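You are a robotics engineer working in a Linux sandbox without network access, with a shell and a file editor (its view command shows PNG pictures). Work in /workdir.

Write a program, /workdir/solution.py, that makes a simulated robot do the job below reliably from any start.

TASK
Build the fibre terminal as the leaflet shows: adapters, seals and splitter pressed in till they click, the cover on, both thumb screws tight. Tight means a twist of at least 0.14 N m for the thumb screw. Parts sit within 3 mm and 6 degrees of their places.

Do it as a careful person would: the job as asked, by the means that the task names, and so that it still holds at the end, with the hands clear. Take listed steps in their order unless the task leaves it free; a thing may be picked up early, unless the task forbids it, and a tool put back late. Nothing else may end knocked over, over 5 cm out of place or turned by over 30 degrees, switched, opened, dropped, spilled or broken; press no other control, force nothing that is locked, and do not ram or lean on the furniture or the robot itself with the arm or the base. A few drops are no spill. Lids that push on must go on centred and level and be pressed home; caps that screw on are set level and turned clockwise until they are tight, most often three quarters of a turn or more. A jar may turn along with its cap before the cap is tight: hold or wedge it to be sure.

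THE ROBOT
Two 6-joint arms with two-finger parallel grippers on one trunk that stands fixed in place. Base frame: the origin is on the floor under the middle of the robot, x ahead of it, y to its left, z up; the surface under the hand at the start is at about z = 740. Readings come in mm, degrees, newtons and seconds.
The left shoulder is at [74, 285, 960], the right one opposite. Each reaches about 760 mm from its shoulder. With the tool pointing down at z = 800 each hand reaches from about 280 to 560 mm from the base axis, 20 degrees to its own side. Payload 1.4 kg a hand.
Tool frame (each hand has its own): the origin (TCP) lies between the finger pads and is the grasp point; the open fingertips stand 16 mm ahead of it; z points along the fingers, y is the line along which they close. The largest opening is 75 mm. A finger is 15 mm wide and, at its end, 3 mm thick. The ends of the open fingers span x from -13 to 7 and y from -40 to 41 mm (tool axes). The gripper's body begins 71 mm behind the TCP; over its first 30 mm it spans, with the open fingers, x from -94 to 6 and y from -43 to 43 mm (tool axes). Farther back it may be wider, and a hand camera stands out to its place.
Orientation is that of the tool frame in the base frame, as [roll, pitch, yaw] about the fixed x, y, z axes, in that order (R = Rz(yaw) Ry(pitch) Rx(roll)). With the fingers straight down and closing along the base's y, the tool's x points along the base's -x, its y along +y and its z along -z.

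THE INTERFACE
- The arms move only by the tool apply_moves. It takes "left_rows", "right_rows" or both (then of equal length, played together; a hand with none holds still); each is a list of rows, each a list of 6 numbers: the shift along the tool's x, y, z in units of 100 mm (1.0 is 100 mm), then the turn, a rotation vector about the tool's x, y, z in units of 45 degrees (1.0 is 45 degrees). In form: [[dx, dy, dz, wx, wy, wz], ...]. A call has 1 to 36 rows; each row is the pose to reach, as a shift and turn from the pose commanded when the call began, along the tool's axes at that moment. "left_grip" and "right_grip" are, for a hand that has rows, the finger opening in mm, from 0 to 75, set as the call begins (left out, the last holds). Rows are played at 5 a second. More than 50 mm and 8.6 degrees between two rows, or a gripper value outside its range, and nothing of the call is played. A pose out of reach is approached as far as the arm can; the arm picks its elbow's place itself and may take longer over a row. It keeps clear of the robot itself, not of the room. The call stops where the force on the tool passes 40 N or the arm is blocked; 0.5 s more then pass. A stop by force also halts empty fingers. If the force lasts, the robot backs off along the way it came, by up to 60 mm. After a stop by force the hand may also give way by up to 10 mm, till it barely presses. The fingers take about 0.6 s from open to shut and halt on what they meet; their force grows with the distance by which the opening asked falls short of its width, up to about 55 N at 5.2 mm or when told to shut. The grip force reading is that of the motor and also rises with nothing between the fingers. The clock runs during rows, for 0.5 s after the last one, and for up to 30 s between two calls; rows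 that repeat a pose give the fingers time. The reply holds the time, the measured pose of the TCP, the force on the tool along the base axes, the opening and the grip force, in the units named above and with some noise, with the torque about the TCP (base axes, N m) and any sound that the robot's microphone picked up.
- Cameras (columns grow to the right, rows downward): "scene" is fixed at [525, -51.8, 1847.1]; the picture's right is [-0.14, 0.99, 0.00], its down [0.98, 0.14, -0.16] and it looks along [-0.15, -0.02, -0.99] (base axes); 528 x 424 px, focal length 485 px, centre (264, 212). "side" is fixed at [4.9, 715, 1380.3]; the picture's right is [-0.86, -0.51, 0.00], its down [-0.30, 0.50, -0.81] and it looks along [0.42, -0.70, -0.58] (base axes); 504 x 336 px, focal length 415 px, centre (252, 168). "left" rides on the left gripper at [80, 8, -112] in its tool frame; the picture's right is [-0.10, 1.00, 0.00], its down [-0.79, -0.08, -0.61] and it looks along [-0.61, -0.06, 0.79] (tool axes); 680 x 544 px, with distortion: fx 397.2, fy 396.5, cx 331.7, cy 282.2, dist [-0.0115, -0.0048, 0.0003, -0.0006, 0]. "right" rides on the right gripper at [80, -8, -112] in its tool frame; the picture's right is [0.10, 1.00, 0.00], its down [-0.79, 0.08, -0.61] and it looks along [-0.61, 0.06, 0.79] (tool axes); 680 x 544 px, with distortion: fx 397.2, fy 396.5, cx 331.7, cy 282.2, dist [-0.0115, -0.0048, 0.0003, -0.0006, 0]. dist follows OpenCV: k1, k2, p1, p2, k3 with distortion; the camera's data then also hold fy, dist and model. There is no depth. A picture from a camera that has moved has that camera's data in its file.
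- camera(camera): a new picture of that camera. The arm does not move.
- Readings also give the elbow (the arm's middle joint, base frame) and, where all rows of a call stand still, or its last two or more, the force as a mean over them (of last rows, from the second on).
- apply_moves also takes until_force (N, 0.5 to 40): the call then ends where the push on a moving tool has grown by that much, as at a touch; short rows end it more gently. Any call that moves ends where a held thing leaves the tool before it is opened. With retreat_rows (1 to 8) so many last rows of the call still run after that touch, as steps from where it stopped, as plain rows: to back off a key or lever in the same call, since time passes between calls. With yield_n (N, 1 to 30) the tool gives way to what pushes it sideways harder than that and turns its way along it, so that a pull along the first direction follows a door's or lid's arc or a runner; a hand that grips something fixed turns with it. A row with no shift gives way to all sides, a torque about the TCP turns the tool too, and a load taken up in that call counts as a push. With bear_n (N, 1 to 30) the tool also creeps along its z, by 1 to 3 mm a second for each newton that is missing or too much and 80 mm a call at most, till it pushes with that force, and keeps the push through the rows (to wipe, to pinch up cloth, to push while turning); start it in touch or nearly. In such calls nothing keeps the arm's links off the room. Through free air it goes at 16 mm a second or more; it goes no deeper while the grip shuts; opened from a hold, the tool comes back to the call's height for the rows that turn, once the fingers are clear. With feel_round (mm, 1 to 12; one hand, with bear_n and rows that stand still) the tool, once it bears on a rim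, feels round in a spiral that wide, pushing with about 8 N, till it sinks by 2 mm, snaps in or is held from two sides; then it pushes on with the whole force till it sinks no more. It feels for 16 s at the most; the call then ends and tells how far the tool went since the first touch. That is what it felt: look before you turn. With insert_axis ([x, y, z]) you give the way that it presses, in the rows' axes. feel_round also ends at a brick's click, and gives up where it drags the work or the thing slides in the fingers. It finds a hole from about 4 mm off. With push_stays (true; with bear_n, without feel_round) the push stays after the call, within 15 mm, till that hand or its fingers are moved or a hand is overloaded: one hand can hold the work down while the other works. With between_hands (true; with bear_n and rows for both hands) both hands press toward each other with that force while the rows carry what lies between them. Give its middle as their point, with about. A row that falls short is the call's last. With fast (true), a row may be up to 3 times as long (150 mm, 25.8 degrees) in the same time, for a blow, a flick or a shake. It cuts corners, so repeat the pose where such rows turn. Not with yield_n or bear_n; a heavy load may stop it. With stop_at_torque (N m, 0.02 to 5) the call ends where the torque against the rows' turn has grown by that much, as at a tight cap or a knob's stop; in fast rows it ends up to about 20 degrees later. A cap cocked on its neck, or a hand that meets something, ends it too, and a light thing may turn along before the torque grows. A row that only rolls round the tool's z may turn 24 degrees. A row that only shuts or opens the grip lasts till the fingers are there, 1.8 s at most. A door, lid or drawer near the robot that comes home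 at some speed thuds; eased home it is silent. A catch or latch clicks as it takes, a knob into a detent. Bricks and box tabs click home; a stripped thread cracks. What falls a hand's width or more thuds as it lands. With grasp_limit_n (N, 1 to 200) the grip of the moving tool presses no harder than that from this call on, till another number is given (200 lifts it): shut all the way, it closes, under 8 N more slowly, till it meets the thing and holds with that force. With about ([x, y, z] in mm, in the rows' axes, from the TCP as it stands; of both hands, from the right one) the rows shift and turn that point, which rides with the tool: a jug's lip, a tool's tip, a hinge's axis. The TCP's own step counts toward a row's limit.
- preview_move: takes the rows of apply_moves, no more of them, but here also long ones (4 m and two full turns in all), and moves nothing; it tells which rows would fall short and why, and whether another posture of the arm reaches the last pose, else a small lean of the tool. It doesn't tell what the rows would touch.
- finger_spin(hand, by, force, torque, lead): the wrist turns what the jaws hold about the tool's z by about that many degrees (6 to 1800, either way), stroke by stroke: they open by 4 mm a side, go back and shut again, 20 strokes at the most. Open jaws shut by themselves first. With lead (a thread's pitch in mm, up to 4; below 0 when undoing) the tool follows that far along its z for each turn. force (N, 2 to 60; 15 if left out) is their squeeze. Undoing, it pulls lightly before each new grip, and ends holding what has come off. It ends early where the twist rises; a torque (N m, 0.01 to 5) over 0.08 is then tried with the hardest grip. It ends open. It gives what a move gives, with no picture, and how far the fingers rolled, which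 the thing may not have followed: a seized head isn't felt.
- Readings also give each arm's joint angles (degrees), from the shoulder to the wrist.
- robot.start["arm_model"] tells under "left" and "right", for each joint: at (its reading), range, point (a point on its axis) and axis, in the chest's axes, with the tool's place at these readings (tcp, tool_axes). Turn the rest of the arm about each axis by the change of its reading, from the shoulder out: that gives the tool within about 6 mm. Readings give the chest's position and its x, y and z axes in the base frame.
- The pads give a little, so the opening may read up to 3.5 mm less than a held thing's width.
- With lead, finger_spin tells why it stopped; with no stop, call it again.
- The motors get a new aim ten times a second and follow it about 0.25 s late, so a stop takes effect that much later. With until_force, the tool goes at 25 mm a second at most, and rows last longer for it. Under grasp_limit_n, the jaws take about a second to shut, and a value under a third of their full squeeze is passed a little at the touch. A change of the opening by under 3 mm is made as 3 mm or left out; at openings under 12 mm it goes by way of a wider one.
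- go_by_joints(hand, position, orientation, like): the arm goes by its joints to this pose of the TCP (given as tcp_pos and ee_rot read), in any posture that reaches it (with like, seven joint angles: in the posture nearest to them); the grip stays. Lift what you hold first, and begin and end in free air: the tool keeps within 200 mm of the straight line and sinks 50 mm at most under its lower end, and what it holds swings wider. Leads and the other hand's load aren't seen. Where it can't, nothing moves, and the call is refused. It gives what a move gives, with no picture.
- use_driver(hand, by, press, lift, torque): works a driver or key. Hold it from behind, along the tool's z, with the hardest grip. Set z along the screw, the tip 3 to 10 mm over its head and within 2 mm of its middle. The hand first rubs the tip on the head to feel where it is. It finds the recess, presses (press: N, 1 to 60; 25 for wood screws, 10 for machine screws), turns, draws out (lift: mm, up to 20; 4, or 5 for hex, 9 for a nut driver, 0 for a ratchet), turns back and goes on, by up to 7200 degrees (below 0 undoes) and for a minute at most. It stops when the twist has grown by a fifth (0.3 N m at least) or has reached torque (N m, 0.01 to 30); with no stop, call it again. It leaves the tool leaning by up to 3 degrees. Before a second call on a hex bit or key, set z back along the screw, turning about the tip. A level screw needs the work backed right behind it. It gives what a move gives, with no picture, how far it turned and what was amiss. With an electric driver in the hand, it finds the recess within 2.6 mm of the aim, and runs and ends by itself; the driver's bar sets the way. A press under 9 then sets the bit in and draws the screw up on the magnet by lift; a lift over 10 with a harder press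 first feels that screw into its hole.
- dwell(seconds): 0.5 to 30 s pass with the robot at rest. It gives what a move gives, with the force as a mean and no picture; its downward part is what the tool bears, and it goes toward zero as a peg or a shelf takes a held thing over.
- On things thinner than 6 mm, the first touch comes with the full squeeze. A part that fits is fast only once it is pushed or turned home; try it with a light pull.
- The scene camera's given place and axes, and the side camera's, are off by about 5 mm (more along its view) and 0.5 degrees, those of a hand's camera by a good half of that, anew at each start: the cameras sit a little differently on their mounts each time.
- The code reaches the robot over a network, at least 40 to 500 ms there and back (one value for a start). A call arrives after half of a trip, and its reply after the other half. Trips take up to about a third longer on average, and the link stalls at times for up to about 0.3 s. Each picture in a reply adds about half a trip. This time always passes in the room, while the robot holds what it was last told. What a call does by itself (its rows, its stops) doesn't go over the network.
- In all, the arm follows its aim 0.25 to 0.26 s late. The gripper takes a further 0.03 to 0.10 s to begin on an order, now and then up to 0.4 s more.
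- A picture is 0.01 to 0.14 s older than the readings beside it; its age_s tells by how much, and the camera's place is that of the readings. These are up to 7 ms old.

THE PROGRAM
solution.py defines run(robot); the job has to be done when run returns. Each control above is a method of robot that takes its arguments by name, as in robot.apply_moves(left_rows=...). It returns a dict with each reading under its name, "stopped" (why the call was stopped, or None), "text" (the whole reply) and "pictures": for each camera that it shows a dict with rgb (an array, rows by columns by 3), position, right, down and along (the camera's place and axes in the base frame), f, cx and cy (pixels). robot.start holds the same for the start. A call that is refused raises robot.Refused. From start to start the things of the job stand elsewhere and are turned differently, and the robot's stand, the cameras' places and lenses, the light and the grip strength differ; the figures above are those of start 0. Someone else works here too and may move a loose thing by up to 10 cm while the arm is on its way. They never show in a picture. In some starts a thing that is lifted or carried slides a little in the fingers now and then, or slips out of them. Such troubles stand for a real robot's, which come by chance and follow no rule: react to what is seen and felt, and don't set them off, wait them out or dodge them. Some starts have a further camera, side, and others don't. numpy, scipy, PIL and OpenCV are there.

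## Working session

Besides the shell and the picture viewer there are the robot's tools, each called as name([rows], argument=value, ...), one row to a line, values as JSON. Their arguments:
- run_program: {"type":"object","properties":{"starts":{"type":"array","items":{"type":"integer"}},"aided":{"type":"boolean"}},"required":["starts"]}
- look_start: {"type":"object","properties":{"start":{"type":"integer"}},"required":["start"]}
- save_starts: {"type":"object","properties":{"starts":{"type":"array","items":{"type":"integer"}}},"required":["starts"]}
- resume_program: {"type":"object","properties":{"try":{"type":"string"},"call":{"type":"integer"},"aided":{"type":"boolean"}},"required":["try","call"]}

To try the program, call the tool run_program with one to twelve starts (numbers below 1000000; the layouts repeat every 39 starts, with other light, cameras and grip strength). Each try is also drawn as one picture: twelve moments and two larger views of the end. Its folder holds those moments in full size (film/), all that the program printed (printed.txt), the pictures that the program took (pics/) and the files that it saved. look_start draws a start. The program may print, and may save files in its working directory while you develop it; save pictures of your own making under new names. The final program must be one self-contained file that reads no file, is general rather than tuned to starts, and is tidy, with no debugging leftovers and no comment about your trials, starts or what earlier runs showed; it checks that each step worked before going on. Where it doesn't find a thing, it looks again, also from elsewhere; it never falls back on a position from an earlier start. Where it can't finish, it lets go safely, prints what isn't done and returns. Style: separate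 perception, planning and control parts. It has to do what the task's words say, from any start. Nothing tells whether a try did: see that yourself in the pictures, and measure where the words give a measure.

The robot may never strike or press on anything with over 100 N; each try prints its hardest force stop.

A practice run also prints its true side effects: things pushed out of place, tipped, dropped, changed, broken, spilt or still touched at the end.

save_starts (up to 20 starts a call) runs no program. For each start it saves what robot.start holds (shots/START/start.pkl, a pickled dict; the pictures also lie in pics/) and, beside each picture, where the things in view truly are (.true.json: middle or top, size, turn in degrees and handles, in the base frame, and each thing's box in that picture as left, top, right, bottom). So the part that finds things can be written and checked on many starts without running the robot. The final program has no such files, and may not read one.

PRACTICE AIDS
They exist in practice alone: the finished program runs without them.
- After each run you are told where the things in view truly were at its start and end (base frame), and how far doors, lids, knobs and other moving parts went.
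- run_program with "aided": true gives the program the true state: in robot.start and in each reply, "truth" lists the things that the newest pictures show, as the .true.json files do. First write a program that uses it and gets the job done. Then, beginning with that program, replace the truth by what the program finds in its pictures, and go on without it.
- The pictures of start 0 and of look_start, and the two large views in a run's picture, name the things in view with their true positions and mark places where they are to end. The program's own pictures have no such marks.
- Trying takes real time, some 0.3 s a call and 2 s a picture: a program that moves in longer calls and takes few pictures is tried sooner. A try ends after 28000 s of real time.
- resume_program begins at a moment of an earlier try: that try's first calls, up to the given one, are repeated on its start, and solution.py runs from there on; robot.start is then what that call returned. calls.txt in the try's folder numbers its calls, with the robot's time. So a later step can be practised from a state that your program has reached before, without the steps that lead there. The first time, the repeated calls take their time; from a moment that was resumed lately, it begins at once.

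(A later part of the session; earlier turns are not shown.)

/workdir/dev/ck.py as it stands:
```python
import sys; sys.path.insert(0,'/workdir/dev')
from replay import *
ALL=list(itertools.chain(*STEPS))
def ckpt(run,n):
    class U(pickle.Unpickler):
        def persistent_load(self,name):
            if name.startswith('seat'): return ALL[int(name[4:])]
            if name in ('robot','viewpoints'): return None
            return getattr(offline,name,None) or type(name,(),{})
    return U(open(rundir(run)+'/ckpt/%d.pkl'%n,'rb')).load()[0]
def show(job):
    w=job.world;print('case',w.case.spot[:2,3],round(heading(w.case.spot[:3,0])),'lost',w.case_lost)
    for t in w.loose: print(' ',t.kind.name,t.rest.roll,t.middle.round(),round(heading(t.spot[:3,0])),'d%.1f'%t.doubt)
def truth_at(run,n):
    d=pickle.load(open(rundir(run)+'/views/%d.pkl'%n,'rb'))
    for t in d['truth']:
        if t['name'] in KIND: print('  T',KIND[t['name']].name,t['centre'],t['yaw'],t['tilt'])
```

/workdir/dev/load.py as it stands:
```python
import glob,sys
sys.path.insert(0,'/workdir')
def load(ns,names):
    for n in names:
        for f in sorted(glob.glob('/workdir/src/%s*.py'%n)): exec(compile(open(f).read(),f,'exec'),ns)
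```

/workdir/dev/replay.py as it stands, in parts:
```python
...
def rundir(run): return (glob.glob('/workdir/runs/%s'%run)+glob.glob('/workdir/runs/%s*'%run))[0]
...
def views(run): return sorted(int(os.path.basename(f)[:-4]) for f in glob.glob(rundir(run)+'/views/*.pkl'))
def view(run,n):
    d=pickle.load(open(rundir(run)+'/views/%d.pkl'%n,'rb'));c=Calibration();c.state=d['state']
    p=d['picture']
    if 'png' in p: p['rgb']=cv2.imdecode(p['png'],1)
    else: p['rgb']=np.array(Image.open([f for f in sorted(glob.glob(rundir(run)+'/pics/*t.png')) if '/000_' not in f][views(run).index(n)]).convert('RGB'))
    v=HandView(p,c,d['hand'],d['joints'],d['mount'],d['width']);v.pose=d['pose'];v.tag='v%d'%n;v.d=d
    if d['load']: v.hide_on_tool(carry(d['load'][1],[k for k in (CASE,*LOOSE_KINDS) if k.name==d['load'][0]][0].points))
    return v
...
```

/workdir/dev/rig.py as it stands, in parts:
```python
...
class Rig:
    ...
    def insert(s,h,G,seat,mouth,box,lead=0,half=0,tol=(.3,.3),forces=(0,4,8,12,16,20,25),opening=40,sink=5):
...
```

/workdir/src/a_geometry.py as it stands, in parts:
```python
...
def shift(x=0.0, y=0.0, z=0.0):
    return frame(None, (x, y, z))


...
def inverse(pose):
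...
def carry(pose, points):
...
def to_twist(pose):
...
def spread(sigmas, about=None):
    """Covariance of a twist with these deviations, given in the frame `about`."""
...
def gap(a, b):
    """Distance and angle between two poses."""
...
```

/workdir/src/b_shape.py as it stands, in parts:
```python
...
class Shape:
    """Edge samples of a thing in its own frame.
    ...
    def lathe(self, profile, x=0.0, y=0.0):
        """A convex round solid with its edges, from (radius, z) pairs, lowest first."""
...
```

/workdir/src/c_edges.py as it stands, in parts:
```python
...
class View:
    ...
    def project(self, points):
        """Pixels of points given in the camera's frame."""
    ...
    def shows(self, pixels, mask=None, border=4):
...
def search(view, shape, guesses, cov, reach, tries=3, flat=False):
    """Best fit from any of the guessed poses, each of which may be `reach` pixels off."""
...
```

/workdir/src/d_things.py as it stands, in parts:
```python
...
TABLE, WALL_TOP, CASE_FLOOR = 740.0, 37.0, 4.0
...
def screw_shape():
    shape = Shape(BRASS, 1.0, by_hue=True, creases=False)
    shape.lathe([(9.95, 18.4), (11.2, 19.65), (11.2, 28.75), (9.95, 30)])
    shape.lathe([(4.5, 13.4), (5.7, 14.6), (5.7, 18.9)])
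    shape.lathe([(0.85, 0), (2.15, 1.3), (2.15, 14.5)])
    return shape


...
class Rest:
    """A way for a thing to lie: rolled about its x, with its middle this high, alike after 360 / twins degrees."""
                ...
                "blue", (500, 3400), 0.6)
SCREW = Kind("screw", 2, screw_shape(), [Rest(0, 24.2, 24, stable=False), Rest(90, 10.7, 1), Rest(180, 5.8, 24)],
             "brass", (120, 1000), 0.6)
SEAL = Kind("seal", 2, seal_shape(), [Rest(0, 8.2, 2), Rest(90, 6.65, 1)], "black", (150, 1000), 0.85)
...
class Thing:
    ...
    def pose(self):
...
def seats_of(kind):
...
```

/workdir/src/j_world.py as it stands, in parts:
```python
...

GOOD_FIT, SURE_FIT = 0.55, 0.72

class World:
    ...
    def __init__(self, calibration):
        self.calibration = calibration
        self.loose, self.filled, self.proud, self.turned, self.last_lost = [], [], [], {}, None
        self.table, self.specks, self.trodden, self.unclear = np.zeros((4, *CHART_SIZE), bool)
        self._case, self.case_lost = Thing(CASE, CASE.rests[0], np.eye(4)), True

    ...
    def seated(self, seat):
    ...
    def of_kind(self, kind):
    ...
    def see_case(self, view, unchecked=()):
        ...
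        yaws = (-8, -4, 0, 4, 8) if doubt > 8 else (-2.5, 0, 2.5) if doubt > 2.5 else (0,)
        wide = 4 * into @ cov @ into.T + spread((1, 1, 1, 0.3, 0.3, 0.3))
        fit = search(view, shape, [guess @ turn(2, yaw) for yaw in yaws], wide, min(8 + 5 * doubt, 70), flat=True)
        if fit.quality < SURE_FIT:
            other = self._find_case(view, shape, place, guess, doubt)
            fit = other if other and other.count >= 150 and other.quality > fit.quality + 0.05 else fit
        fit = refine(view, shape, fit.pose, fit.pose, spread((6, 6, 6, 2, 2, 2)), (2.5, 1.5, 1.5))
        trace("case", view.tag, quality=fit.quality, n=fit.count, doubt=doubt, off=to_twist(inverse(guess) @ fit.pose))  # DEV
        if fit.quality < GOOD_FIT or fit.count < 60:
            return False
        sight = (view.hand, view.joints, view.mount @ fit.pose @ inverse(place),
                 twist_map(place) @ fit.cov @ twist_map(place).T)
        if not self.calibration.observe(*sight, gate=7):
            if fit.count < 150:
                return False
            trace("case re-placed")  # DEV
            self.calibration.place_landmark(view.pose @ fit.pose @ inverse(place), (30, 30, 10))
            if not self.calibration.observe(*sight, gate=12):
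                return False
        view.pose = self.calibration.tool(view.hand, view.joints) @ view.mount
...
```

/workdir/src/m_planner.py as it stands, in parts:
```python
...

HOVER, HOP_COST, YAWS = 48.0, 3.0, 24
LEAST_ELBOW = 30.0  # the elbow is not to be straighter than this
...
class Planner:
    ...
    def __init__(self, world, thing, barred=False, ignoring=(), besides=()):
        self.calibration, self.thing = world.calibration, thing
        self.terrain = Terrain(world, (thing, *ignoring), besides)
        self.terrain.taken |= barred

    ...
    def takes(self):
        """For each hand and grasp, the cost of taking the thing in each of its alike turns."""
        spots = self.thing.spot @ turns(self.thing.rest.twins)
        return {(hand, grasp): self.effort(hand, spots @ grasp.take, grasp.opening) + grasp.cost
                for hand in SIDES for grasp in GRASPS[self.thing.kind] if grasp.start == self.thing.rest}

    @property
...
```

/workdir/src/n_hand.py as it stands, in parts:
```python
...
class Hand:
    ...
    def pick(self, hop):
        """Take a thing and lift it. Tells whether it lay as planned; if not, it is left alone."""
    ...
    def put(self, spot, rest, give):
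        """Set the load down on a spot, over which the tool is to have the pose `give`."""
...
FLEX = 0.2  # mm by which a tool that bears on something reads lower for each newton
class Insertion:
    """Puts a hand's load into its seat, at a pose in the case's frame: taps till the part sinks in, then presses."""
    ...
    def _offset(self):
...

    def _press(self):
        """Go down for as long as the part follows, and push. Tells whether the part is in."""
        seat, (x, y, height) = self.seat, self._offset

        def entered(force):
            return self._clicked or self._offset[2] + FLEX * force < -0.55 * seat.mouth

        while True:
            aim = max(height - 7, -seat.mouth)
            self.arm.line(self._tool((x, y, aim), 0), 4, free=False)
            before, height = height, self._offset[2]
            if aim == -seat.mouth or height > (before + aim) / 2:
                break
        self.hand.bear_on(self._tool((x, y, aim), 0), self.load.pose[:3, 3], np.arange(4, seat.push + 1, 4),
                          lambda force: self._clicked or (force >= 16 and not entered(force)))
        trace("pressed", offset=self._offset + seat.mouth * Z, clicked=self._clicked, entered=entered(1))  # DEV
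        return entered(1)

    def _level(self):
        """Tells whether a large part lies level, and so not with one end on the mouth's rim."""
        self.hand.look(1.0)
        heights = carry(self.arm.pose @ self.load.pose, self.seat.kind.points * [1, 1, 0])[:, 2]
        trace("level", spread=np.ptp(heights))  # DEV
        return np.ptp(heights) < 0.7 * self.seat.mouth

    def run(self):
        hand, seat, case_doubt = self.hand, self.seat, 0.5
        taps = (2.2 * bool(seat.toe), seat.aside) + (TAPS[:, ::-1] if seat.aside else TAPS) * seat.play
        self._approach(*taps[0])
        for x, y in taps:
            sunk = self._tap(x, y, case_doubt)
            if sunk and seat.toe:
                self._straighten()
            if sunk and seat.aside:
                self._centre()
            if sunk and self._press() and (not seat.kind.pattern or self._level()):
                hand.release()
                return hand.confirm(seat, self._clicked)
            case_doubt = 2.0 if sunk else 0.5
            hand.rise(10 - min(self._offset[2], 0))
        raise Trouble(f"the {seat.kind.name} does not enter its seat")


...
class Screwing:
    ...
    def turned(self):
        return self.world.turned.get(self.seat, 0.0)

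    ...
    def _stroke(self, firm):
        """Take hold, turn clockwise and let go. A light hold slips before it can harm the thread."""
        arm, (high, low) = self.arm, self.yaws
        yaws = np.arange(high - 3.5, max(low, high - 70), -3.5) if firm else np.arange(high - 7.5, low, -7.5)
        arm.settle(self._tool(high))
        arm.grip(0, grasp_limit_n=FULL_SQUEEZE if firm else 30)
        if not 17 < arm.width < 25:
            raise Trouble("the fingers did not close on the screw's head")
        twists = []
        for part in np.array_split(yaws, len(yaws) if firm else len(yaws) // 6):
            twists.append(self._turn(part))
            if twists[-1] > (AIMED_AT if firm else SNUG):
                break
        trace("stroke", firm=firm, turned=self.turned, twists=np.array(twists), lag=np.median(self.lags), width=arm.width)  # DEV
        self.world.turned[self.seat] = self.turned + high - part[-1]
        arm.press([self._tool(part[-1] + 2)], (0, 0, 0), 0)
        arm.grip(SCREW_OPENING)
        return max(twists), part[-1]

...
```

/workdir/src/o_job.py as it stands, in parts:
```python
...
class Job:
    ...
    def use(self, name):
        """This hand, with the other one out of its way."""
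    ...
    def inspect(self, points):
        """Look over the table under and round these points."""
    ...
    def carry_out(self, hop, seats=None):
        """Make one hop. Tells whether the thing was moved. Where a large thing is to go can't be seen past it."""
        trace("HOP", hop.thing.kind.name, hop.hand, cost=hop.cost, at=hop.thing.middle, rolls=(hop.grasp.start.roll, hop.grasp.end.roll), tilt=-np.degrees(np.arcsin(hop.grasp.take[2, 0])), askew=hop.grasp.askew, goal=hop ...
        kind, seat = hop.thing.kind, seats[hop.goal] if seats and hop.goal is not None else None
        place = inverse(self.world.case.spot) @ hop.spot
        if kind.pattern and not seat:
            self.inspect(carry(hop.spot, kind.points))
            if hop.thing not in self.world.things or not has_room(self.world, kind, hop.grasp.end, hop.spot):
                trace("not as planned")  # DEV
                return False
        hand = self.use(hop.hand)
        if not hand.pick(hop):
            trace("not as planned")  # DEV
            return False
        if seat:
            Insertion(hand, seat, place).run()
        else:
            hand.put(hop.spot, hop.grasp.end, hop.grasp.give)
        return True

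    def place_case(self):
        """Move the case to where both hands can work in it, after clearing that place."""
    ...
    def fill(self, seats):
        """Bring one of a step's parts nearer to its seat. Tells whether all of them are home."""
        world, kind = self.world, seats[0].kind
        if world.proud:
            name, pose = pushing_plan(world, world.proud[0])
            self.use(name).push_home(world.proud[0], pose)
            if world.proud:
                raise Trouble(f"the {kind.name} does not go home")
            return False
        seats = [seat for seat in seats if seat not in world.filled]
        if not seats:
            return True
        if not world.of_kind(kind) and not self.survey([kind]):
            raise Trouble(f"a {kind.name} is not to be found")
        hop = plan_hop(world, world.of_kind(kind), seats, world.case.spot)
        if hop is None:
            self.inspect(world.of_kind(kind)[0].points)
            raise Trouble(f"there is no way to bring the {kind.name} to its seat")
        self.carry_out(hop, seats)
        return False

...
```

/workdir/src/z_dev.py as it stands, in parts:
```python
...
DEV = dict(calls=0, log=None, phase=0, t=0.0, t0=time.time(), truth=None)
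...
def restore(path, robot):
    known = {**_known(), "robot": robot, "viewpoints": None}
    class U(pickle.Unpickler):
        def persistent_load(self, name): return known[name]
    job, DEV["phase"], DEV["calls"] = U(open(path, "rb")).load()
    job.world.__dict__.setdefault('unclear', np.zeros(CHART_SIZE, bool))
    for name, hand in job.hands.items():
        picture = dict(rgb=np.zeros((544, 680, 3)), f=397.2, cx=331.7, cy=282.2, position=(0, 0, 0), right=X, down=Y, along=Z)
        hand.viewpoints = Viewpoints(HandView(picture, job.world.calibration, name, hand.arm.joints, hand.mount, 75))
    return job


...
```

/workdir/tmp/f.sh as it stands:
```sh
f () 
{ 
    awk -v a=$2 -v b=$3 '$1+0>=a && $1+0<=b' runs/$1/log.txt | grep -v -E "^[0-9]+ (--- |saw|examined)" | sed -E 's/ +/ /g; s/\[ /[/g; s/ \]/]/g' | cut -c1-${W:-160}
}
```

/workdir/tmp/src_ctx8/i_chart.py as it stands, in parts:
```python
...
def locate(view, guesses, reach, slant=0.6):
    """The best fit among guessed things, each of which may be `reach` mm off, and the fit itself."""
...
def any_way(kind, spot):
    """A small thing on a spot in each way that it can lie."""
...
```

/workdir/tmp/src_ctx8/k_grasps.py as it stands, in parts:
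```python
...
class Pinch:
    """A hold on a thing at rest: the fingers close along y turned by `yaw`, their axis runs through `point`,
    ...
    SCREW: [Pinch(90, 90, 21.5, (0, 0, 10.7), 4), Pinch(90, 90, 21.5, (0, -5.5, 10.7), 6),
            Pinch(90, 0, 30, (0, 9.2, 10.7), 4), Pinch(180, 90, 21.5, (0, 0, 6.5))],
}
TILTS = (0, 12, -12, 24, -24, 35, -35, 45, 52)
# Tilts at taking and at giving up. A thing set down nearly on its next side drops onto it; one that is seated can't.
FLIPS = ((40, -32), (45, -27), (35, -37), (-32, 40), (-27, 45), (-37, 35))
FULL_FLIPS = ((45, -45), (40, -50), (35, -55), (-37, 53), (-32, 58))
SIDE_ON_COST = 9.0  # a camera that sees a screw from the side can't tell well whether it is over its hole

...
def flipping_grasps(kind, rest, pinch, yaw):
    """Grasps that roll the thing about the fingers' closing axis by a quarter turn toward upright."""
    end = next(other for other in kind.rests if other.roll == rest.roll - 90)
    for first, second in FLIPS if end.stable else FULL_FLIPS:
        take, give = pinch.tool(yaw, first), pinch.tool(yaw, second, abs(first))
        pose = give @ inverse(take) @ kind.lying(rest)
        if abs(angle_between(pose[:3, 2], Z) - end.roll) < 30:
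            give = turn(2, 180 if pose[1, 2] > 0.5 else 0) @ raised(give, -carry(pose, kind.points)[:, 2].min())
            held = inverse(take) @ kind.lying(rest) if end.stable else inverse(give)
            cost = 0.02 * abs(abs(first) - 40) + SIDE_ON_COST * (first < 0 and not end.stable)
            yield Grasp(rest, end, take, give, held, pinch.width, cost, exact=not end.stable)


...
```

```bash
cd /workdir; . tmp/f.sh; W=170 f 034_start25 490 552 | cut -c1-170; awk '$1+0>=490 && $1+0<=535' runs/034_start25/log.txt | grep -E "saw spool|examined" | sed -E 's/ +/ /g' | cut -c1-150; echo; W=150 f 034_start18 438 456
```

```text
490 case v490 quality=0.79 n=1073 doubt=4.3 off=[-0.63 -0.23 0.21 0.03 0.04 0.14]
490 in seat capsule q=0.72 n=106 off=[2.05 0.08 -2.38 0.32 -0.65 0.01] top=-2.25
490 HOP spool right cost=4.8 at=[632.79 -456.3 749.24] rolls=[0 0] tilt=24.0 askew=False goal=0 to=[464.53 -297.28]
492 not as planned
492 HOP spool right cost=5.17 at=[641.53 -459.1 755.17] rolls=[0 0] tilt=35.0 askew=False goal=None to=[530. -110.]
494 not as planned
496 case v496 quality=0.87 n=364 doubt=1.95 off=[0.37 0.44 -0.16 0.61 0.35 -0.38]
498 case v498 quality=0.86 n=305 doubt=1.28 off=[-1.36 0.32 -1.6 1.42 -0.21 0.14]
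498 HOP spool right cost=3.45 at=[632.14 -456.45 748.85] rolls=[0 0] tilt=24.0 askew=False goal=0 to=[464.21 -297.19]
500 not as planned
500 HOP spool right cost=4.62 at=[637.08 -458.65 750.47] rolls=[0 0] tilt=35.0 askew=False goal=None to=[550. -460.]
502 not as planned
504 case v504 quality=0.86 n=376 doubt=1.26 off=[1.17 0.45 -1.11 0.51 0.42 -0.26]
506 case v506 quality=0.86 n=339 doubt=1.14 off=[-1.69 -0.48 -1.67 1.16 -0.12 0.11]
506 HOP spool right cost=3.45 at=[632.06 -456.63 748.76] rolls=[0 0] tilt=24.0 askew=False goal=0 to=[464.11 -297.33]
518 gripped spool width=41.7 due=43 off=[-2.4 -0.41 -2.43 0.05 0.53 -0.11]
520 held spool v520 q=0.99 off=[-3.88 -0.02 -1.5 0.15 -0.38 -0.07] seen=[-3.85 -0.03 -1.54 0.18 -0.36 -0.08]
521 REPLY heard=None stopped=stopped in row 9 (right hand): the arm was blocked; the commanded pose is now the measured one
521 TROUBLE the right arm stopped short: stopped in row 9 (right hand): the arm was blocked; the commanded pose is now the measured one
525 held spool v525 q=0.99 off=[-3.88 -0.02 -1.5 0.15 -0.38 -0.07] seen=[-3.84 -0.03 -1.56 0.18 -0.36 -0.08]
525 case v525 quality=0.72 n=378 doubt=4.37 off=[-0.37 1.07 -1.56 1.71 -0.18 -0.08]
527 down spool off=[-0.15 0.13 -0.09 0. 0.39 0.1]
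530 case v530 quality=0.74 n=363 doubt=0.51 off=[0.06 1.41 -1.89 1.77 0.03 0.07]
530 HOP spool right cost=1.0 at=[598.91 -299.24 748.86] rolls=[0 0] tilt=0.0 askew=False goal=0 to=[463.55 -296.59]
532 case v532 quality=0.75 n=870 doubt=1.2 off=[0.29 4.92 0.45 0.08 -0.2 0.13]
532 case re-placed
537 case v537 quality=0.68 n=601 doubt=0.65 off=[0.09 0.48 0.48 0.21 -0.1 0.09]
542 gripped spool width=42.0 due=43 off=[2.29 0.3 4.66 0.23 -0.56 -0.3]
544 held spool v544 q=0.98 off=[-0.16 0.11 2.56 -0.24 -0.13 0.] seen=[0.12 0.12 2.16 -0.36 0.1 0.]
544 case v544 quality=0.79 n=821 doubt=0.75 off=[-0.29 2.39 -0.07 -0.22 -0.15 -0.03]
544 case re-placed
546 held spool v546 q=0.96 off=[-0.16 0.11 2.56 -0.24 -0.13 0.] seen=[0.14 0.09 2.11 -0.29 0.09 0.]
546 case v546 quality=0.81 n=945 doubt=4.4 off=[0.92 -8.01 -1.03 -0.25 -0.21 0.13]
550 held spool v550 q=0.98 off=[-0.16 0.11 2.56 -0.24 -0.13 0.] seen=[0.12 0.12 2.18 -0.37 0.15 0.]
550 case v550 quality=0.79 n=890 doubt=1.05 off=[0.05 1.89 0.51 0.28 -0.23 -0.12]
492 examined spool 0 at=[ 641.53 -459.1 755.17] yaw=0.0 q=0.96 moved=[ 8.74 -2.8 5.93]
494 examined spool 0 at=[ 650.81 -465.74 755.57] yaw=0.0 q=0.17 moved=[ 9.28 -6.65 0.4 ]
498 saw spool 0 at=[ 632.14 -456.45 748.85] yaw=-0.0 q=0.95 d=4.0 old=None
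500 examined spool 0 at=[ 637.08 -458.65 750.47] yaw=-0.0 q=0.96 moved=[ 4.95 -2.2 1.62]
502 examined spool 0 at=[ 638.17 -455.71 750.52] yaw=-0.0 q=0.18 moved=[1.09 2.95 0.05]
506 saw spool 0 at=[ 632.06 -456.63 748.76] yaw=-0.0 q=0.96 d=3.99 old=None
508 examined spool 0 at=[ 634.03 -454.45 746.52] yaw=-0.0 q=0.96 moved=[ 1.97 2.18 -2.25]
513 examined spool 0 at=[ 636.25 -457.93 750.13] yaw=-0.0 q=0.97 moved=[ 2.22 -3.48 3.62]
530 examined spool 0 at=[ 598.91 -299.24 748.86] yaw=0.0 q=0.96 moved=[-1.09 0.76 -0.14]
532 examined spool 0 at=[ 603.21 -298.92 749.67] yaw=0.0 q=0.96 moved=[4.31 0.32 0.81]

445 gripped deck width=51.5 due=52 off=[-0.3 0.59 0.63 0.08 -0.24 -0.2]
447 held deck v447 q=0.85 off=[-0.41 0.1 0.29 -0.13 0.48 -0.05] seen=[-0.39 0.13 0.26 -0.29 0.5 -0.05]
449 held deck v449 q=0.85 off=[-0.41 0.1 0.29 -0.13 0.48 -0.05] seen=[-0.26 0.08 0.14 -0.16 0.49 -0.05]
449 case v449 quality=0.84 n=886 doubt=4.68 off=[5.4 5.85 4.85 0.49 -0.37 0.08]
449 case re-placed
453 held deck v453 q=0.9 off=[-0.41 0.1 0.29 -0.13 0.48 -0.05] seen=[-0.32 0.07 0.16 -0.13 0.49 -0.03]
453 case v453 quality=0.82 n=818 doubt=1.01 off=[-2.87 -3.1 -2.77 -0.53 0.41 -0.08]
453 case re-placed
```

```bash
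cd /workdir; grep -E "^ *(519|52[0-4])\b" runs/034_start25/calls.txt | cut -c1-420; cat src/e_kinematics.py | sed -n 1,69p; python - <<'E'
import sys; sys.path.insert(0,'/workdir/dev')
from ck import *
for n in (520,525):
    d=pickle.load(open(rundir('034_start25')+'/views/%d.pkl'%n,'rb'));print(d['joints'], (d['pose']@inverse(d['mount']))[:3,3])
E
```

```text
519 804.7 s apply_moves
520 805.0 s camera
521 808.4 s apply_moves
522 809.8 s apply_moves
523 810.8 s go_by_joints
524 813.6 s apply_moves
# =============================================================================
# Kinematics. Joint vectors hold the six moving joints, shoulder first.
# =============================================================================

SIDES = {"left": -1, "right": 1}
JOINT_LOW = np.array([-148.0, -88, 18, -88, 2, -118])
JOINT_HIGH = np.array([173.0, 118, 150, 88, 178, 118])
JOINT_STIFFNESS = np.array([80.0, 80, 80, 10, 10, 10])  # N m a radian
UPPER_ARM, FOREARM, WRIST, TOOL = 264.0, (245.0, 60.0), 74.0, (44.0, 166.3)


def shoulder(hand):
    return np.array([60.0, -300.0 * SIDES[hand], 960.0])


def joint_frames(hand, joints):
    """The frame after each joint, and last the tool's."""
    side = SIDES[hand]
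    links = (shift(*shoulder(hand)) @ turn(2, side * joints[0]),
             shift(20) @ turn(1, joints[1]),
             shift(z=UPPER_ARM) @ turn(1, joints[2] - 90),
             shift(FOREARM[0], 0, FOREARM[1]) @ turn(1, joints[3] - 90),
             shift(z=-WRIST) @ turn(0, side * (90 - joints[4])),
             turn(2, -side * joints[5]),
             shift(-TOOL[0], 0, -TOOL[1]) @ turn(1, 180))
    return list(itertools.accumulate(links, np.matmul))


def forward(hand, joints):
    return joint_frames(hand, joints)[-1]


def jacobian(hand, joints, point=(0, 0, 0)):
    """Shift of a point of the tool and turn of the tool, in base axes, per degree of each joint."""
    *frames, tool = joint_frames(hand, joints)
    side = SIDES[hand]
    axes = np.array([sign * at[:3, axis] for at, axis, sign
                     in zip(frames, (2, 1, 1, 1, 0, 2), (side, 1, 1, 1, -side, -side))])
    levers = carry(tool, point) - np.array([at[:3, 3] for at in frames])
    return np.r_[np.radians(np.cross(axes, levers)).T, axes.T]


def backward(hand, poses):
    """Joint angles for one tool pose or a stack of them; beyond reach the elbow reads as overstretched."""
    side, axes = SIDES[hand], poses[..., :3, :3] * [-1, 1, -1]
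    wrist = poses[..., :3, 3] + axes @ [TOOL[0], 0, TOOL[1]] - shoulder(hand)
    swing = np.arctan2(wrist[..., 1], wrist[..., 0])
    cos, sin = np.cos(swing)[..., None], np.sin(swing)[..., None]
    ahead, across = cos * axes[..., 0, :] + sin * axes[..., 1, :], cos * axes[..., 1, :] - sin * axes[..., 0, :]
    pitch = np.arctan2(ahead[..., 2], axes[..., 2, 2])
    lean, roll = -np.arcsin(np.clip(across[..., 2], -1, 1)), np.arctan2(across[..., 0], across[..., 1])
    out = np.hypot(wrist[..., 0], wrist[..., 1]) + WRIST * np.sin(pitch) - 20
    up, forearm = wrist[..., 2] + WRIST * np.cos(pitch), np.hypot(*FOREARM)
    stretch = (out ** 2 + up ** 2 - UPPER_ARM ** 2 - forearm ** 2) / (2 * UPPER_ARM * forearm)
    bend = np.arccos(np.clip(stretch, -1, 1))
    lift = np.arctan2(out, up) - np.arctan2(forearm * np.sin(bend), UPPER_ARM + forearm * np.cos(bend))
    elbow = bend + np.arctan2(FOREARM[1], FOREARM[0]) - np.maximum(stretch - 1, 0)
    return np.degrees(np.stack([side * swing, lift, elbow, pitch + np.pi - lift - elbow,
                                np.pi / 2 - side * lean, -side * roll], -1))


def joint_room(joints):
    """Degrees left to the nearest joint limit."""
    return np.minimum(joints - JOINT_LOW, JOINT_HIGH - joints).min(-1)


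def pointing_down(position, yaw=0.0, tilt=0.0):
    """Tool pose with the fingers down and the camera on the -x side, tilted away from it, then turned."""
    return planar(*position, yaw) @ turn(1, 180 - tilt)
[-16.47  74.62  24.39  52.71  88.64  -1.17] [ 634.28 -459.4   811.48]
[-0.92 52.6  69.35 30.54 88.36 -0.6 ] [ 598.23 -300.61  801.84]
```

```bash
cd /workdir; cat dev/offline.py | head -30; cat > tmp/c1.py <<'E'
import sys; sys.path.insert(0,'/workdir/dev')
from replay import *
def shape_r(r,top=30,rt=None):
    shape = Shape(BRASS, 1.0, by_hue=True, creases=False)
    shape.lathe([(r-1.25, 18.4), (r, 19.65), (r, top-1.25), (r-1.25, top)])
    shape.lathe([(4.5, 13.4), (5.7, 14.6), (5.7, 18.9)])
    shape.lathe([(0.85, 0), (2.15, 1.3), (2.15, 14.5)])
    return shape
L=[('034_start18',548),('034_start18',616),('034_start25',788),('034_start25',862),('034_start3',595),('034_start5',782),('034_start5',836),('034_start6',733),('034_start6',779)]
for run,n in L:
    v=view(run,n);d=v.d
    ts=[t for t in d['truth'] if t['name']=='thumb screw' and t['tilt']<10 and t['centre'][2]>780]
    row=[]
    for r in (11.2,11.0,10.8):
        sh=shape_r(r);best=None
        for s in seats_of(SCREW):
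            due=d['case']@s.place
            f=search(v,sh,[inverse(v.pose)@due],spread((3,3,3,2,2,2)),12)
            o=to_twist(inverse(due)@v.pose@f.pose)
            dist=np.linalg.norm(due[:3,3]-v.pose[:3,3])
            if f.quality>0.6: row.append('r%.1f d%.0f q%.2f %s'%(r,dist,f.quality,np.round(o[:3],1)))
    print(run,n,[t['centre'][2] for t in ts]);[print('   ',x) for x in row]
E
python tmp/c1.py
```

```text
import sys,time; sys.path.insert(0,'/workdir/dev')
from load import load
def trace(*a,**k):
    if VERB: print(*a,*['%s=%s'%(n,np.round(v,2) if not isinstance(v,(str,type(None))) else v) for n,v in k.items()])
VERB=False
load(globals(),['a_','b_','c_','d_','e_','f_','g_','i_','j_','k_','l_','m_'])
from tools_common import *
np.set_printoptions(linewidth=200,suppress=True,precision=2)
KIND={'flanged adapter':ADAPTER,'cable seal':SEAL,'thumb screw':SCREW,'splitter cassette':SPLITTER,'desiccant capsule':CAPSULE,'slack spool':SPOOL,'splice deck':DECK,'terminal cover':COVER,'screw holder':HOLDER,'terminal case':CASE}
def world_of(s,rng=None):
    w=World(Calibration());ts=[t for t in truth(s) if t['name'] in KIND]
    v=View(start(s)['pictures']['scene'])
    for t in ts:
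        k=KIND[t['name']];x,y,z=t['centre']
        if k is CASE: w.calibration.place_landmark(planar(x,y,TABLE,t['yaw']),(1,1,1));continue
        rest=k.rests[1] if t['tilt'] else k.rests[0]
        w.loose.append(Thing(k,rest,planar(x,y,TABLE+(3.5 if z==754 else 0),t['yaw']+(180*rng.integers(2) if rng and k is SEAL else 0))))
        if k is SCREW: w.loose[-1].spot=w.loose[-1].spot@shift(0,-1)
        w.trodden|=footprint(w.loose[-1].points)
    w.trodden|=footprint(w.case.points)
    w.chart_table([v])
    # what the arms hide at the start is seen later
    P=Chart(v).paints;w.table|=largest(grown(grown(P['table']|grown(P['black'],40)&(GRID[...,0]>400),-4),4));w.table|=(GRID[...,0]<600)&(GRID[...,0]>400)&(GRID[...,1]>-480)
    return w
def draw(w,terr=None,S=1):
    terr=terr or Terrain(w);h=terr.height-TABLE
    im=np.full((*CHART_SIZE,3),120,np.uint8);im[w.table]=(200,200,200);im[terr.ground]=(220,255,220)
    m=h>0;im[m]=np.stack([255-np.clip(h*4,0,255),np.zeros_like(h),np.clip(h*4,0,255)],-1)[m]
    return np.ascontiguousarray(im[::-1,::-1])
034_start18 548 [788.0]
    r11.2 d217 q0.97 [-0.1 -1.3 -1.9]
    r11.0 d217 q0.97 [-0.9 -1.   1. ]
    r10.8 d217 q0.96 [-1.5 -0.6  3.9]
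034_start18 616 [788.0, 788.0]
    r11.2 d277 q0.82 [-0.9 -0.2 -0.6]
    r11.2 d218 q0.95 [-1.9 -1.3 -4.2]
    r11.0 d277 q0.83 [ 0.8 -0.3  1.4]
    r11.0 d218 q0.95 [-1.1 -1.5 -1.3]
    r10.8 d277 q0.82 [ 2.3 -0.5  3.3]
    r10.8 d218 q0.96 [-0.3 -1.8  1.5]
034_start25 788 [788.0]
    r11.2 d223 q0.97 [ 0.9 -1.7 -3.1]
    r11.0 d223 q0.97 [-0.  -1.8 -0.2]
    r10.8 d223 q0.97 [-1.  -1.9  2.6]
034_start25 862 [788.0, 788.0]
    r11.2 d272 q0.78 [-1.2  0.4 -0.7]
    r11.2 d220 q0.97 [-1.7  0.2 -3.9]
    r11.0 d272 q0.79 [ 0.5 -0.1  1.4]
    r11.0 d220 q0.96 [-1.2 -0.5 -0.9]
    r10.8 d272 q0.79 [ 2.1 -0.4  3.6]
    r10.8 d220 q0.96 [-0.8 -1.3  2. ]
034_start3 595 [788.0]
    r11.2 d216 q0.95 [-1.6  0.1 -5.9]
    r11.0 d216 q0.96 [-0.9  0.3 -3. ]
    r10.8 d216 q0.96 [-0.1  0.4 -0.1]
034_start5 782 [788.0]
    r11.2 d221 q0.95 [ 1.3 -2.4 -4.4]
    r11.0 d221 q0.95 [ 0.5 -2.1 -1.5]
    r10.8 d221 q0.94 [-0.2 -1.8  1.4]
034_start5 836 [788.0, 788.0]
    r11.2 d281 q0.77 [-0.2 -1.1  0.2]
    r11.2 d224 q0.92 [-2.  -1.2 -4.2]
    r11.0 d281 q0.78 [ 1.4 -1.3  2.4]
    r11.0 d224 q0.91 [-1.3 -1.5 -1.3]
    r10.8 d281 q0.76 [ 3.  -1.5  4.4]
    r10.8 d224 q0.91 [-0.6 -1.9  1.6]
034_start6 733 [788.0]
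    r11.2 d214 q0.97 [ 1.3 -2.1 -2.6]
    r11.0 d214 q0.97 [ 0.4 -2.   0.2]
    r10.8 d214 q0.97 [-0.3 -2.   3. ]
034_start6 779 [788.0, 788.0]
    r11.2 d266 q0.84 [-0.1 -0.3  0. ]
    r11.2 d210 q0.95 [-1.2 -1.2 -2.6]
    r11.0 d266 q0.83 [ 1.6 -0.7  2.1]
    r11.0 d210 q0.95 [-0.7 -1.8  0.1]
    r10.8 d266 q0.81 [ 3.2 -1.   4.1]
    r10.8 d210 q0.95 [-0.2 -2.2  2.7]
```

```bash
cd /workdir; cp -r src tmp/src_ctx9; python - <<'E'
import re
def sub(f,a,b,n=1):
    s=open(f).read(); assert s.count(a)>=1,(f,a); open(f,'w').write(s.replace(a,b) if n==0 else s.replace(a,b,n))
sub('src/d_things.py',"shape.lathe([(9.95, 18.4), (11.2, 19.65), (11.2, 28.75), (9.95, 30)])","shape.lathe([(9.85, 18.4), (11.1, 19.65), (10.95, 28.75), (9.7, 30)])")
sub('src/d_things.py','''[Rest(0, 24.2, 24, stable=False), Rest(90, 10.7, 1), Rest(180, 5.8, 24)],
             "brass", (120, 1000), 0.6)''','''
             [Rest(0, 24.2, 24, stable=False), Rest(90, 10.7, 1), Rest(180, 5.8, 24), Rest(64, 11.7, 1)],
             "brass", (120, 1000), 0.6)''')
sub('src/d_things.py','screw_shape(), \n','screw_shape(),\n')
sub('src/k_grasps.py',"Pinch(180, 90, 21.5, (0, 0, 6.5))],","Pinch(180, 90, 21.5, (0, 0, 6.5)), Pinch(64, 90, 21.5, (0, 0, 11.7), 4)],")
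sub('src/k_grasps.py','''# Tilts at taking and at giving up. A thing set down nearly on its next side drops onto it; one that is seated can't.
FLIPS = ((40, -32), (45, -27), (35, -37), (-32, 40), (-27, 45), (-37, 35))
FULL_FLIPS = ((45, -45), (40, -50), (35, -55), (-37, 53), (-32, 58))
''','''# Tilts at which a thing that was rolled is set down, or seated. One that is set down drops the last degrees by itself.
FLIPS, FULL_FLIPS, DROP = (-32, -27, -37, 40, 45, 35), (-45, -50, -55, 53, 58), 18
''')
sub('src/k_grasps.py','''axis by a quarter turn toward upright."""
    end = next(other for other in kind.rests if other.roll == rest.roll - 90)
    for first, second in FLIPS if end.stable else FULL_FLIPS:
''','''axis by up to a quarter turn toward upright."""
    end = next(other for other in kind.rests if other.roll == max(rest.roll - 90, 0))
    for second in FLIPS if end.stable else FULL_FLIPS:
        first = second - np.sign(second) * (rest.roll - end.roll - DROP * end.stable)
''')
sub('src/k_grasps.py',"SIDE_ON_COST * (first < 0 and not end.stable)","SIDE_ON_COST * (second > 0 and not end.stable)")
# grazing sight
sub('src/j_world.py','''        if fit.quality < GOOD_FIT or fit.count < 60:
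            return False
''','''        if fit.quality < GOOD_FIT or fit.count < 60:
            grazing = view.pose[2, 3] < TABLE + 110
            return grazing and fit.quality > WEAK_FIT and np.all(np.less(gap(guess, fit.pose), (6, 2)))
''')
sub('src/j_world.py',"GOOD_FIT, SURE_FIT = 0.55, 0.72","WEAK_FIT, GOOD_FIT, SURE_FIT = 0.42, 0.55, 0.72")
sub('src/j_world.py',"self.loose, self.filled, self.proud, self.turned, self.last_lost = [], [], [], {}, None","self.loose, self.filled, self.proud, self.last_lost = [], [], [], None\n        self.turned, self.failures = Counter(), Counter()")
sub('src/n_hand.py',"self.world.turned.get(self.seat, 0.0)","self.world.turned[self.seat]")
sub('src/n_hand.py',"self.world.turned[self.seat] = self.turned + high - part[-1]","self.world.turned[self.seat] += high - part[-1]")
sub('src/m_planner.py',"self.calibration, self.thing = world.calibration, thing","self.calibration, self.failures, self.thing = world.calibration, world.failures, thing")
sub('src/m_planner.py','''grasp.opening) + grasp.cost
                for hand in SIDES''','''grasp.opening) + grasp.cost
                + FAILURE_COST * self.failures[hand, grasp]
                for hand in SIDES''')
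sub('src/m_planner.py',"HOVER, HOP_COST, YAWS = 48.0, 3.0, 24","HOVER, HOP_COST, FAILURE_COST, YAWS = 48.0, 3.0, 0.8, 24")
sub('src/o_job.py','''        hand = self.use(hop.hand)
        if not hand.pick(hop):''','''        hand = self.use(hop.hand)
        self.world.failures[hop.hand, hop.grasp] += 1
        if not hand.pick(hop):''')
sub('src/o_job.py','''hop.grasp.end, hop.grasp.give)
        return True''','''hop.grasp.end, hop.grasp.give)
        del self.world.failures[hop.hand, hop.grasp]
        return True''')
sub('src/o_job.py','''            self.inspect(world.of_kind(kind)[0].points)
''','''            self.inspect(world.of_kind(kind)[0].points)
            self.place_case()
''')
sub('src/z_dev.py',"    job.world.__dict__.setdefault('unclear', np.zeros(CHART_SIZE, bool))","    job.world.failures, job.world.turned = Counter(), Counter(job.world.turned)")
# insertion
sub('src/n_hand.py','''    def _press(self):
        """Go down for as long as the part follows, and push. Tells whether the part is in."""
        seat, (x, y, height) = self.seat, self._offset

        def entered(force):
            return self._clicked or self._offset[2] + FLEX * force < -0.55 * seat.mouth

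''','''    def _entered(self, force=1.0):
        left = self._offset[2] + FLEX * force + self.seat.mouth
        return self._clicked or left < min(0.45 * self.seat.mouth, np.inf if self.seat.clicks else 3.5)

    def _press(self, x, y):
        """Go down over this point for as long as the part follows, and push. Tells whether the part is in."""
        seat, height = self.seat, self._offset[2]
''')
sub('src/n_hand.py',"(force >= 16 and not entered(force))","(force >= 16 and not self._entered(force))")
sub('src/n_hand.py','''entered=entered(1))  # DEV
        return entered(1)''','''entered=self._entered())  # DEV
        return self._entered()''')
sub('src/n_hand.py','''    def _level(self):
        """Tells whether a large part lies level, and so not with one end on the mouth's rim."""''','''    def _level(self):
        """Tells whether the part is level and in: not with one end on the mouth's rim, nor turned in the fingers."""''')
sub('src/n_hand.py','''        return np.ptp(heights) < 0.7 * self.seat.mouth
''','''        return np.ptp(heights) < 0.7 * self.seat.mouth and self._entered()
''')
sub('src/n_hand.py','''            if sunk and self._press() and (not seat.kind.pattern or self._level()):''','''            over = self._offset[:2] if seat.toe or seat.aside else (self._offset[:2] + (x, y)) / 2
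            if sunk and self._press(*over) and (seat.clicks or self._level()):''')
E
grep -n "^import\|^from" src/a_geometry.py; cat build.py; sed -n 1,130p src/f_calibration.py
```

```text
1:import itertools
2:from contextlib import suppress
3:from dataclasses import dataclass, replace
4:from functools import cached_property, lru_cache
6:import cv2
7:import numpy as np
8:from scipy.spatial.transform import Rotation
"""python build.py dev [RESUME_DIR CALL] [stop=phase] | final"""
import glob,sys,re
mode=sys.argv[1];files=sorted(glob.glob('/workdir/src/*.py'))
if mode=='final': files=[f for f in files if 'z_dev' not in f]
parts=[open(f).read().rstrip('\n') for f in files]
text='\n\n\n'.join(parts)+'\n'
if mode=='final': text=''.join(l for l in text.splitlines(True) if not l.rstrip().endswith('# DEV'))
else:
    text='import os\nos.environ["OMP_NUM_THREADS"]=os.environ["OPENBLAS_NUM_THREADS"]="1"\n'+text
    a=[x for x in sys.argv[2:] if '=' not in x]
    if a: text=text.replace('RESUME = None','RESUME = (%r, %d)'%(a[0],int(a[1])))
    for x in sys.argv[2:]:
        if x.startswith('stop='): text=text.replace('STOP_AFTER = None','STOP_AFTER = %r'%x[5:])
compile(text,'solution.py','exec');open('/workdir/solution.py','w').write(text);print(mode,len(text.splitlines()),'lines')
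# =============================================================================
# Perception: where the hands truly are
# =============================================================================

BACKLASH = np.array([0.15, 0.02, 0.04, 0.06, 0.03, 0.0])


def pose_error(pose, reference):
    """Shift and turn, in base axes, that lead from `reference` to `pose`."""
    swing = Rotation.from_matrix(pose[:3, :3] @ reference[:3, :3].T).as_rotvec(degrees=True)
    return np.r_[pose[:3, 3] - reference[:3, 3], swing]


class Calibration:
    """Kalman filter over the errors of both arms and the place of a landmark that lies on the table.

    An arm's errors are: joint offsets, a twist at the shoulder, a twist at the tool,
    the sag of three joints, and a rest that holds only near the posture of the last look.
    """

    OFFSETS, SHOULDER, FLANGE, SAG, LOCAL = slice(0, 6), slice(6, 12), slice(12, 18), slice(18, 21), slice(21, 27)
    LANDMARK = np.arange(54, 57)
    LOCAL_SPREAD = np.array([0.05, 0.05, 0.05, 0.08, 0.08, 0.08])
    LOCAL_RANGE = 25.0
    SCATTER = (0.15, 0.15, 0.15, 0.04, 0.04, 0.04)

    def __init__(self):
        sigmas = np.r_[0.6, 1.0, 1.2, 3, 3, 3, 12, 12, 6, 0.2, 0.2, 0.2, 0.9, 0.5, 0.6, 0.1, 0.1, 0.1,
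                       0.2, 0.35, 0.35, self.LOCAL_SPREAD]
        errors = np.zeros(len(sigmas))
        errors[self.SAG] = 0.3, 0.6, 1.0
        self.state, self.cov = np.r_[errors, errors, 0, 0, 0], spread(np.r_[sigmas, sigmas, 1, 1, 1])
        self.slots = {hand: k * len(errors) + np.arange(len(errors)) for k, hand in enumerate(SIDES)}
        self.last_look = {}
        for hand, side in SIDES.items():
            home = pointing_down((430, -100 * side, TABLE + 60))
            self.last_look[hand] = joints = backward(hand, home)
            self._update(self.slots[hand], lambda x: pose_error(self._tool(hand, joints, x), home)[:3],
                         spread([5, 5, 5]))

    def _tool(self, hand, joints, errors):
        bent = joints + errors[self.OFFSETS]
        bent += errors[self.LOCAL] * np.exp(-np.linalg.norm(joints - self.last_look[hand]) / self.LOCAL_RANGE)
        bent[1:4] -= errors[self.SAG] * jacobian(hand, joints, (-44, 0, -120))[2, 1:4] / 5
        pivot = shoulder(hand)
        base = shift(*pivot) @ from_twist(errors[self.SHOULDER]) @ shift(*-pivot)
        return base @ forward(hand, bent) @ from_twist(errors[self.FLANGE])

    def _slopes(self, function, values):
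        level = function(values)
        return level, np.column_stack([function(values + step) - level for step in 0.01 * np.eye(len(values))]) / 0.01

    def _update(self, slots, misfit, noise, gate=np.inf):
        """Iterated update toward misfit(state[slots]) = 0; refused where it is more than `gate` sigmas off."""
        state = self.state
        for _ in range(3):
            miss, slopes = self._slopes(misfit, state[slots])
            surprise = slopes @ (state - self.state)[slots] - miss
            cross = self.cov[:, slots] @ slopes.T
            weight = np.linalg.inv(slopes @ cross[slots] + noise)
            previous, state = state, self.state + cross @ weight @ surprise
            if np.abs(state - previous).max() < 0.5:
                break
        if surprise @ weight @ surprise > gate ** 2:
            return False
        cov = self.cov - cross @ weight @ cross.T
        self.state, self.cov = state, (cov + cov.T) / 2
        return True

    def tool(self, hand, joints):
        """True pose of the tool at these joint readings."""
        return self._tool(hand, joints, self.state[self.slots[hand]])

    def joints(self, hand, pose):
        """Joint readings at which the tool truly has this pose."""
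        aim = pose
        for _ in range(4):
            joints = backward(hand, aim)
            aim = pose @ inverse(self.tool(hand, joints)) @ forward(hand, joints)
        return backward(hand, aim)

    def postures(self, hand, poses):
        """The same for a stack of poses, to within a degree."""
        errors, pivot = self.state[self.slots[hand]], shoulder(hand)
        base = shift(*pivot) @ from_twist(errors[self.SHOULDER]) @ shift(*-pivot)
        return backward(hand, inverse(base) @ poses @ inverse(from_twist(errors[self.FLANGE]))) - errors[self.OFFSETS]

    def place_landmark(self, pose, doubt):
        """Start the landmark afresh, with the deviations of its x, y and yaw."""
        self.state[self.LANDMARK] = *pose[:2, 3], heading(pose[:3, 0])
        self.cov[self.LANDMARK], self.cov[:, self.LANDMARK] = 0, 0
        self.loosen(doubt)

    def loosen(self, doubt):
        """Allow for the landmark having moved by about this much in x, y and yaw."""
        self.cov[self.LANDMARK, self.LANDMARK] += np.square(doubt)

    @property
    def landmark(self):
        x, y, yaw = self.state[self.LANDMARK]
        return planar(x, y, TABLE, yaw)

    def _arrive(self, hand, joints):
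        """Carry the local part of an arm's errors over to a new posture."""
        kept = np.exp(-np.linalg.norm(joints - self.last_look[hand]) / self.LOCAL_RANGE)
        local = self.slots[hand][self.LOCAL]
        self.state[local] *= kept
        self.cov[local] *= kept
        self.cov[:, local] *= kept
        self.cov[local, local] += (1 - kept ** 2) * self.LOCAL_SPREAD ** 2
        self.last_look[hand] = joints

    def _sight(self, hand, joints):
        """The slots that a look depends on, and the landmark's pose in the tool frame as a function of them."""
        self._arrive(hand, joints)
        slots = np.r_[self.slots[hand], self.LANDMARK]
        return slots, lambda x: inverse(self._tool(hand, joints, x[:-3])) @ planar(x[-3], x[-2], TABLE, x[-1])

    def expect(self, hand, joints):
        """The landmark's pose in the tool frame, and the covariance of its own twist."""
        slots, sight = self._sight(hand, joints)
        pose = sight(self.state[slots])
        _, slopes = self._slopes(lambda x: to_twist(inverse(pose) @ sight(x)), self.state[slots])
        return pose, slopes @ self.cov[np.ix_(slots, slots)] @ slopes.T + spread(self.SCATTER, inverse(pose))

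    def observe(self, hand, joints, pose, cov, gate=np.inf):
        """Take in that the landmark was seen at `pose` in the tool frame. Tells whether that was credible."""
        slots, sight = self._sight(hand, joints)
        return self._update(slots, lambda x: to_twist(inverse(pose) @ sight(x)),
                            cov + spread(self.SCATTER, inverse(pose)), gate)
```

```bash
cd /workdir; sed -i 's/^import itertools$/import itertools\nfrom collections import Counter/' src/a_geometry.py; python - <<'E'
def sub(f,a,b,n=1):
    s=open(f).read(); assert s.count(a)>=1,(f,a); open(f,'w').write(s.replace(a,b,n))
sub('src/o_job.py','''            Insertion(hand, seat, place).run()
''','''            Insertion(hand, seat, place).run()
            self.world.failures.clear()
''')
sub('src/o_job.py','''        del self.world.failures[hop.hand, hop.grasp]
''','')
sub('src/o_job.py','''            hand.put(hop.spot, hop.grasp.end, hop.grasp.give)
''','''            hand.put(hop.spot, hop.grasp.end, hop.grasp.give)
            self.world.failures[hop.hand, hop.grasp] -= 1
''')
E
grep -n -A22 "def _entered" src/n_hand.py; cat > tmp/c2.py <<'E'
import sys; sys.path.insert(0,'/workdir/dev')
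from replay import *
from collections import Counter
res=Counter();bad=[]
for run in sys.argv[1:]:
    for n in views(run):
        v=view(run,n);d=v.d
        if not d['truth']: continue
        for t in d['truth']:
            if t['name']!='thumb screw' or t['tilt']<30: continue
            c=np.array(t['centre']);dist=np.linalg.norm(c-v.pose[:3,3])
            if d['load'] and d['load'][0]=='screw' or dist>420 or (n%3 and dist>230): continue
            px=v.project(carry(inverse(v.pose),c+np.array([[0,0,0],[18,0,0],[-18,0,0],[0,18,0],[0,-18,0]])))
            if not v.shows(px).all() or carry(inverse(v.pose),c)[2]<50: continue
            level=TABLE if c[2]<770 else 782.6
            new,fit=locate(v,any_way(SCREW,shift(c[0],c[1],level)),9)
            key=(int(t['tilt']),'near' if dist<230 else 'far',new.rest.roll if new.quality>0.55 else None);res[key]+=1
            if key[2] is not None and abs(key[2]-key[0])>5: bad.append((run,n,int(dist),key,round(new.quality,2)))
print(sorted(res.items(),key=str));print(bad[:30])
E
time python tmp/c2.py 034_start3 034_start5 034_start18
```

```text
273:    def _entered(self, force=1.0):
274-        left = self._offset[2] + FLEX * force + self.seat.mouth
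275-        return self._clicked or left < min(0.45 * self.seat.mouth, np.inf if self.seat.clicks else 3.5)
276-
277-    def _press(self, x, y):
278-        """Go down over this point for as long as the part follows, and push. Tells whether the part is in."""
279-        seat, height = self.seat, self._offset[2]
280-        while True:
281-            aim = max(height - 7, -seat.mouth)
282-            self.arm.line(self._tool((x, y, aim), 0), 4, free=False)
283-            before, height = height, self._offset[2]
284-            if aim == -seat.mouth or height > (before + aim) / 2:
285-                break
286-        self.hand.bear_on(self._tool((x, y, aim), 0), self.load.pose[:3, 3], np.arange(4, seat.push + 1, 4),
287-                          lambda force: self._clicked or (force >= 16 and not self._entered(force)))
288-        trace("pressed", offset=self._offset + seat.mouth * Z, clicked=self._clicked, entered=self._entered())  # DEV
289-        return self._entered()
290-
291-    def _level(self):
292-        """Tells whether the part is level and in: not with one end on the mouth's rim, nor turned in the fingers."""
293-        self.hand.look(1.0)
294-        heights = carry(self.arm.pose @ self.load.pose, self.seat.kind.points * [1, 1, 0])[:, 2]
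295-        trace("level", spread=np.ptp(heights))  # DEV
[((62, 'far', 180), 1), ((62, 'far', 64), 2), ((62, 'near', 64), 1), ((90, 'far', 64), 2), ((90, 'far', 90), 25), ((90, 'far', None), 3), ((90, 'near', 90), 57)]
[('034_start3', 648, 240, (62, 'far', 180), 0.62), ('034_start5', 687, 335, (90, 'far', 64), 0.77), ('034_start18', 258, 316, (90, 'far', 64), 0.85)]
real	0m42.801s
user	0m42.031s
sys	0m0.564s
```

```bash
cd /workdir; ls runs/034_start3/ckpt | sort -n | tr '\n' ' '; python build.py dev 034_start3 653
```

```text
3.pkl 17.pkl 33.pkl 43.pkl 64.pkl 83.pkl 85.pkl 119.pkl 139.pkl 186.pkl 204.pkl 239.pkl 276.pkl 293.pkl 328.pkl 346.pkl 381.pkl 407.pkl 428.pkl 458.pkl 494.pkl 532.pkl 569.pkl 595.pkl 615.pkl 653.pkl 670.pkl 675.pkl 680.pkl 685.pkl 690.pkl 695.pkl 700.pkl dev 2766 lines
```

resume_program(try="034_start3", call=653, aided=true)

```text
start 3: the program ran to its end; ended at 2378 s after 1302 calls; force stops 0; side effects: none; picture: runs/035_start3/film.png
truly, at the start (base frame, mm): terminal case middle [481.0, 90.0, 758.0], turned 81.0 degrees; slack spool middle [659.0, -356.0, 749.0], turned 42.0 degrees; desiccant capsule middle [316.0, -305.0, 749.0], turned 21.0 degrees; splice deck middle [345.0, 443.0, 746.0], turned 99.0 degrees; terminal cover middle [525.0, 329.0, 757.0], turned -93.0 degrees; flanged adapter middle [297.0, 147.0, 745.0], turned 110.0 degrees; flanged adapter middle [627.0, -40.0, 745.0], turned -175.0 degrees; flanged adapter middle [615.0, -187.0, 745.0], turned 86.0 degrees; flanged adapter middle [469.0, -224.0, 745.0], turned 44.0 degrees; cable seal middle [621.0, 32.0, 746.0], turned -35.0 degrees; cable seal middle [514.0, -176.0, 746.0], turned -55.0 degrees; splitter cassette middle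 [476.0, -325.0, 748.0], turned 160.0 degrees; thumb screw middle [397.0, -70.0, 750.0], turned 93.0 degrees; thumb screw middle [366.0, 262.0, 750.0], turned -172.0 degrees; screw holder middle [330.0, 60.0, 749.0], turned -90.0 degrees
truly, at the end (base frame, mm): terminal case middle [376.0, -99.0, 758.0], turned 59.0 degrees; slack spool middle [376.0, -127.0, 753.0], turned 102.0 degrees; desiccant capsule middle [405.0, -77.0, 753.0], turned 80.0 degrees; splice deck middle [376.0, -99.0, 769.0], turned 60.0 degrees; terminal cover middle [375.0, -98.0, 787.0], turned 59.0 degrees; flanged adapter middle [405.0, -179.0, 772.0], turned 60.0 degrees; flanged adapter middle [441.0, -116.0, 772.0], turned -121.0 degrees; flanged adapter middle [423.0, -147.0, 772.0], turned -120.0 degrees; flanged adapter middle [460.0, -86.0, 772.0], turned 59.0 degrees; cable seal middle [287.0, -116.0, 768.0], turned -120.0 degrees; cable seal middle [348.0, -12.0, 768.0], turned -121.0 degrees; splitter cassette middle [345.0, -81.0, 752.0], turned -120.0 degrees; thumb screw middle [447.0, -201.0, 750.0], turned -180.0 degrees; thumb screw middle [411.0, -40.0, 788.0], turned -31.0 degrees; screw holder middle [330.0, 60.0, 749.0], turned -90.0 degrees
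Giving up: the screw does not enter its seat.
Not done: fit a screw, tighten a screw, tighten a screw
```

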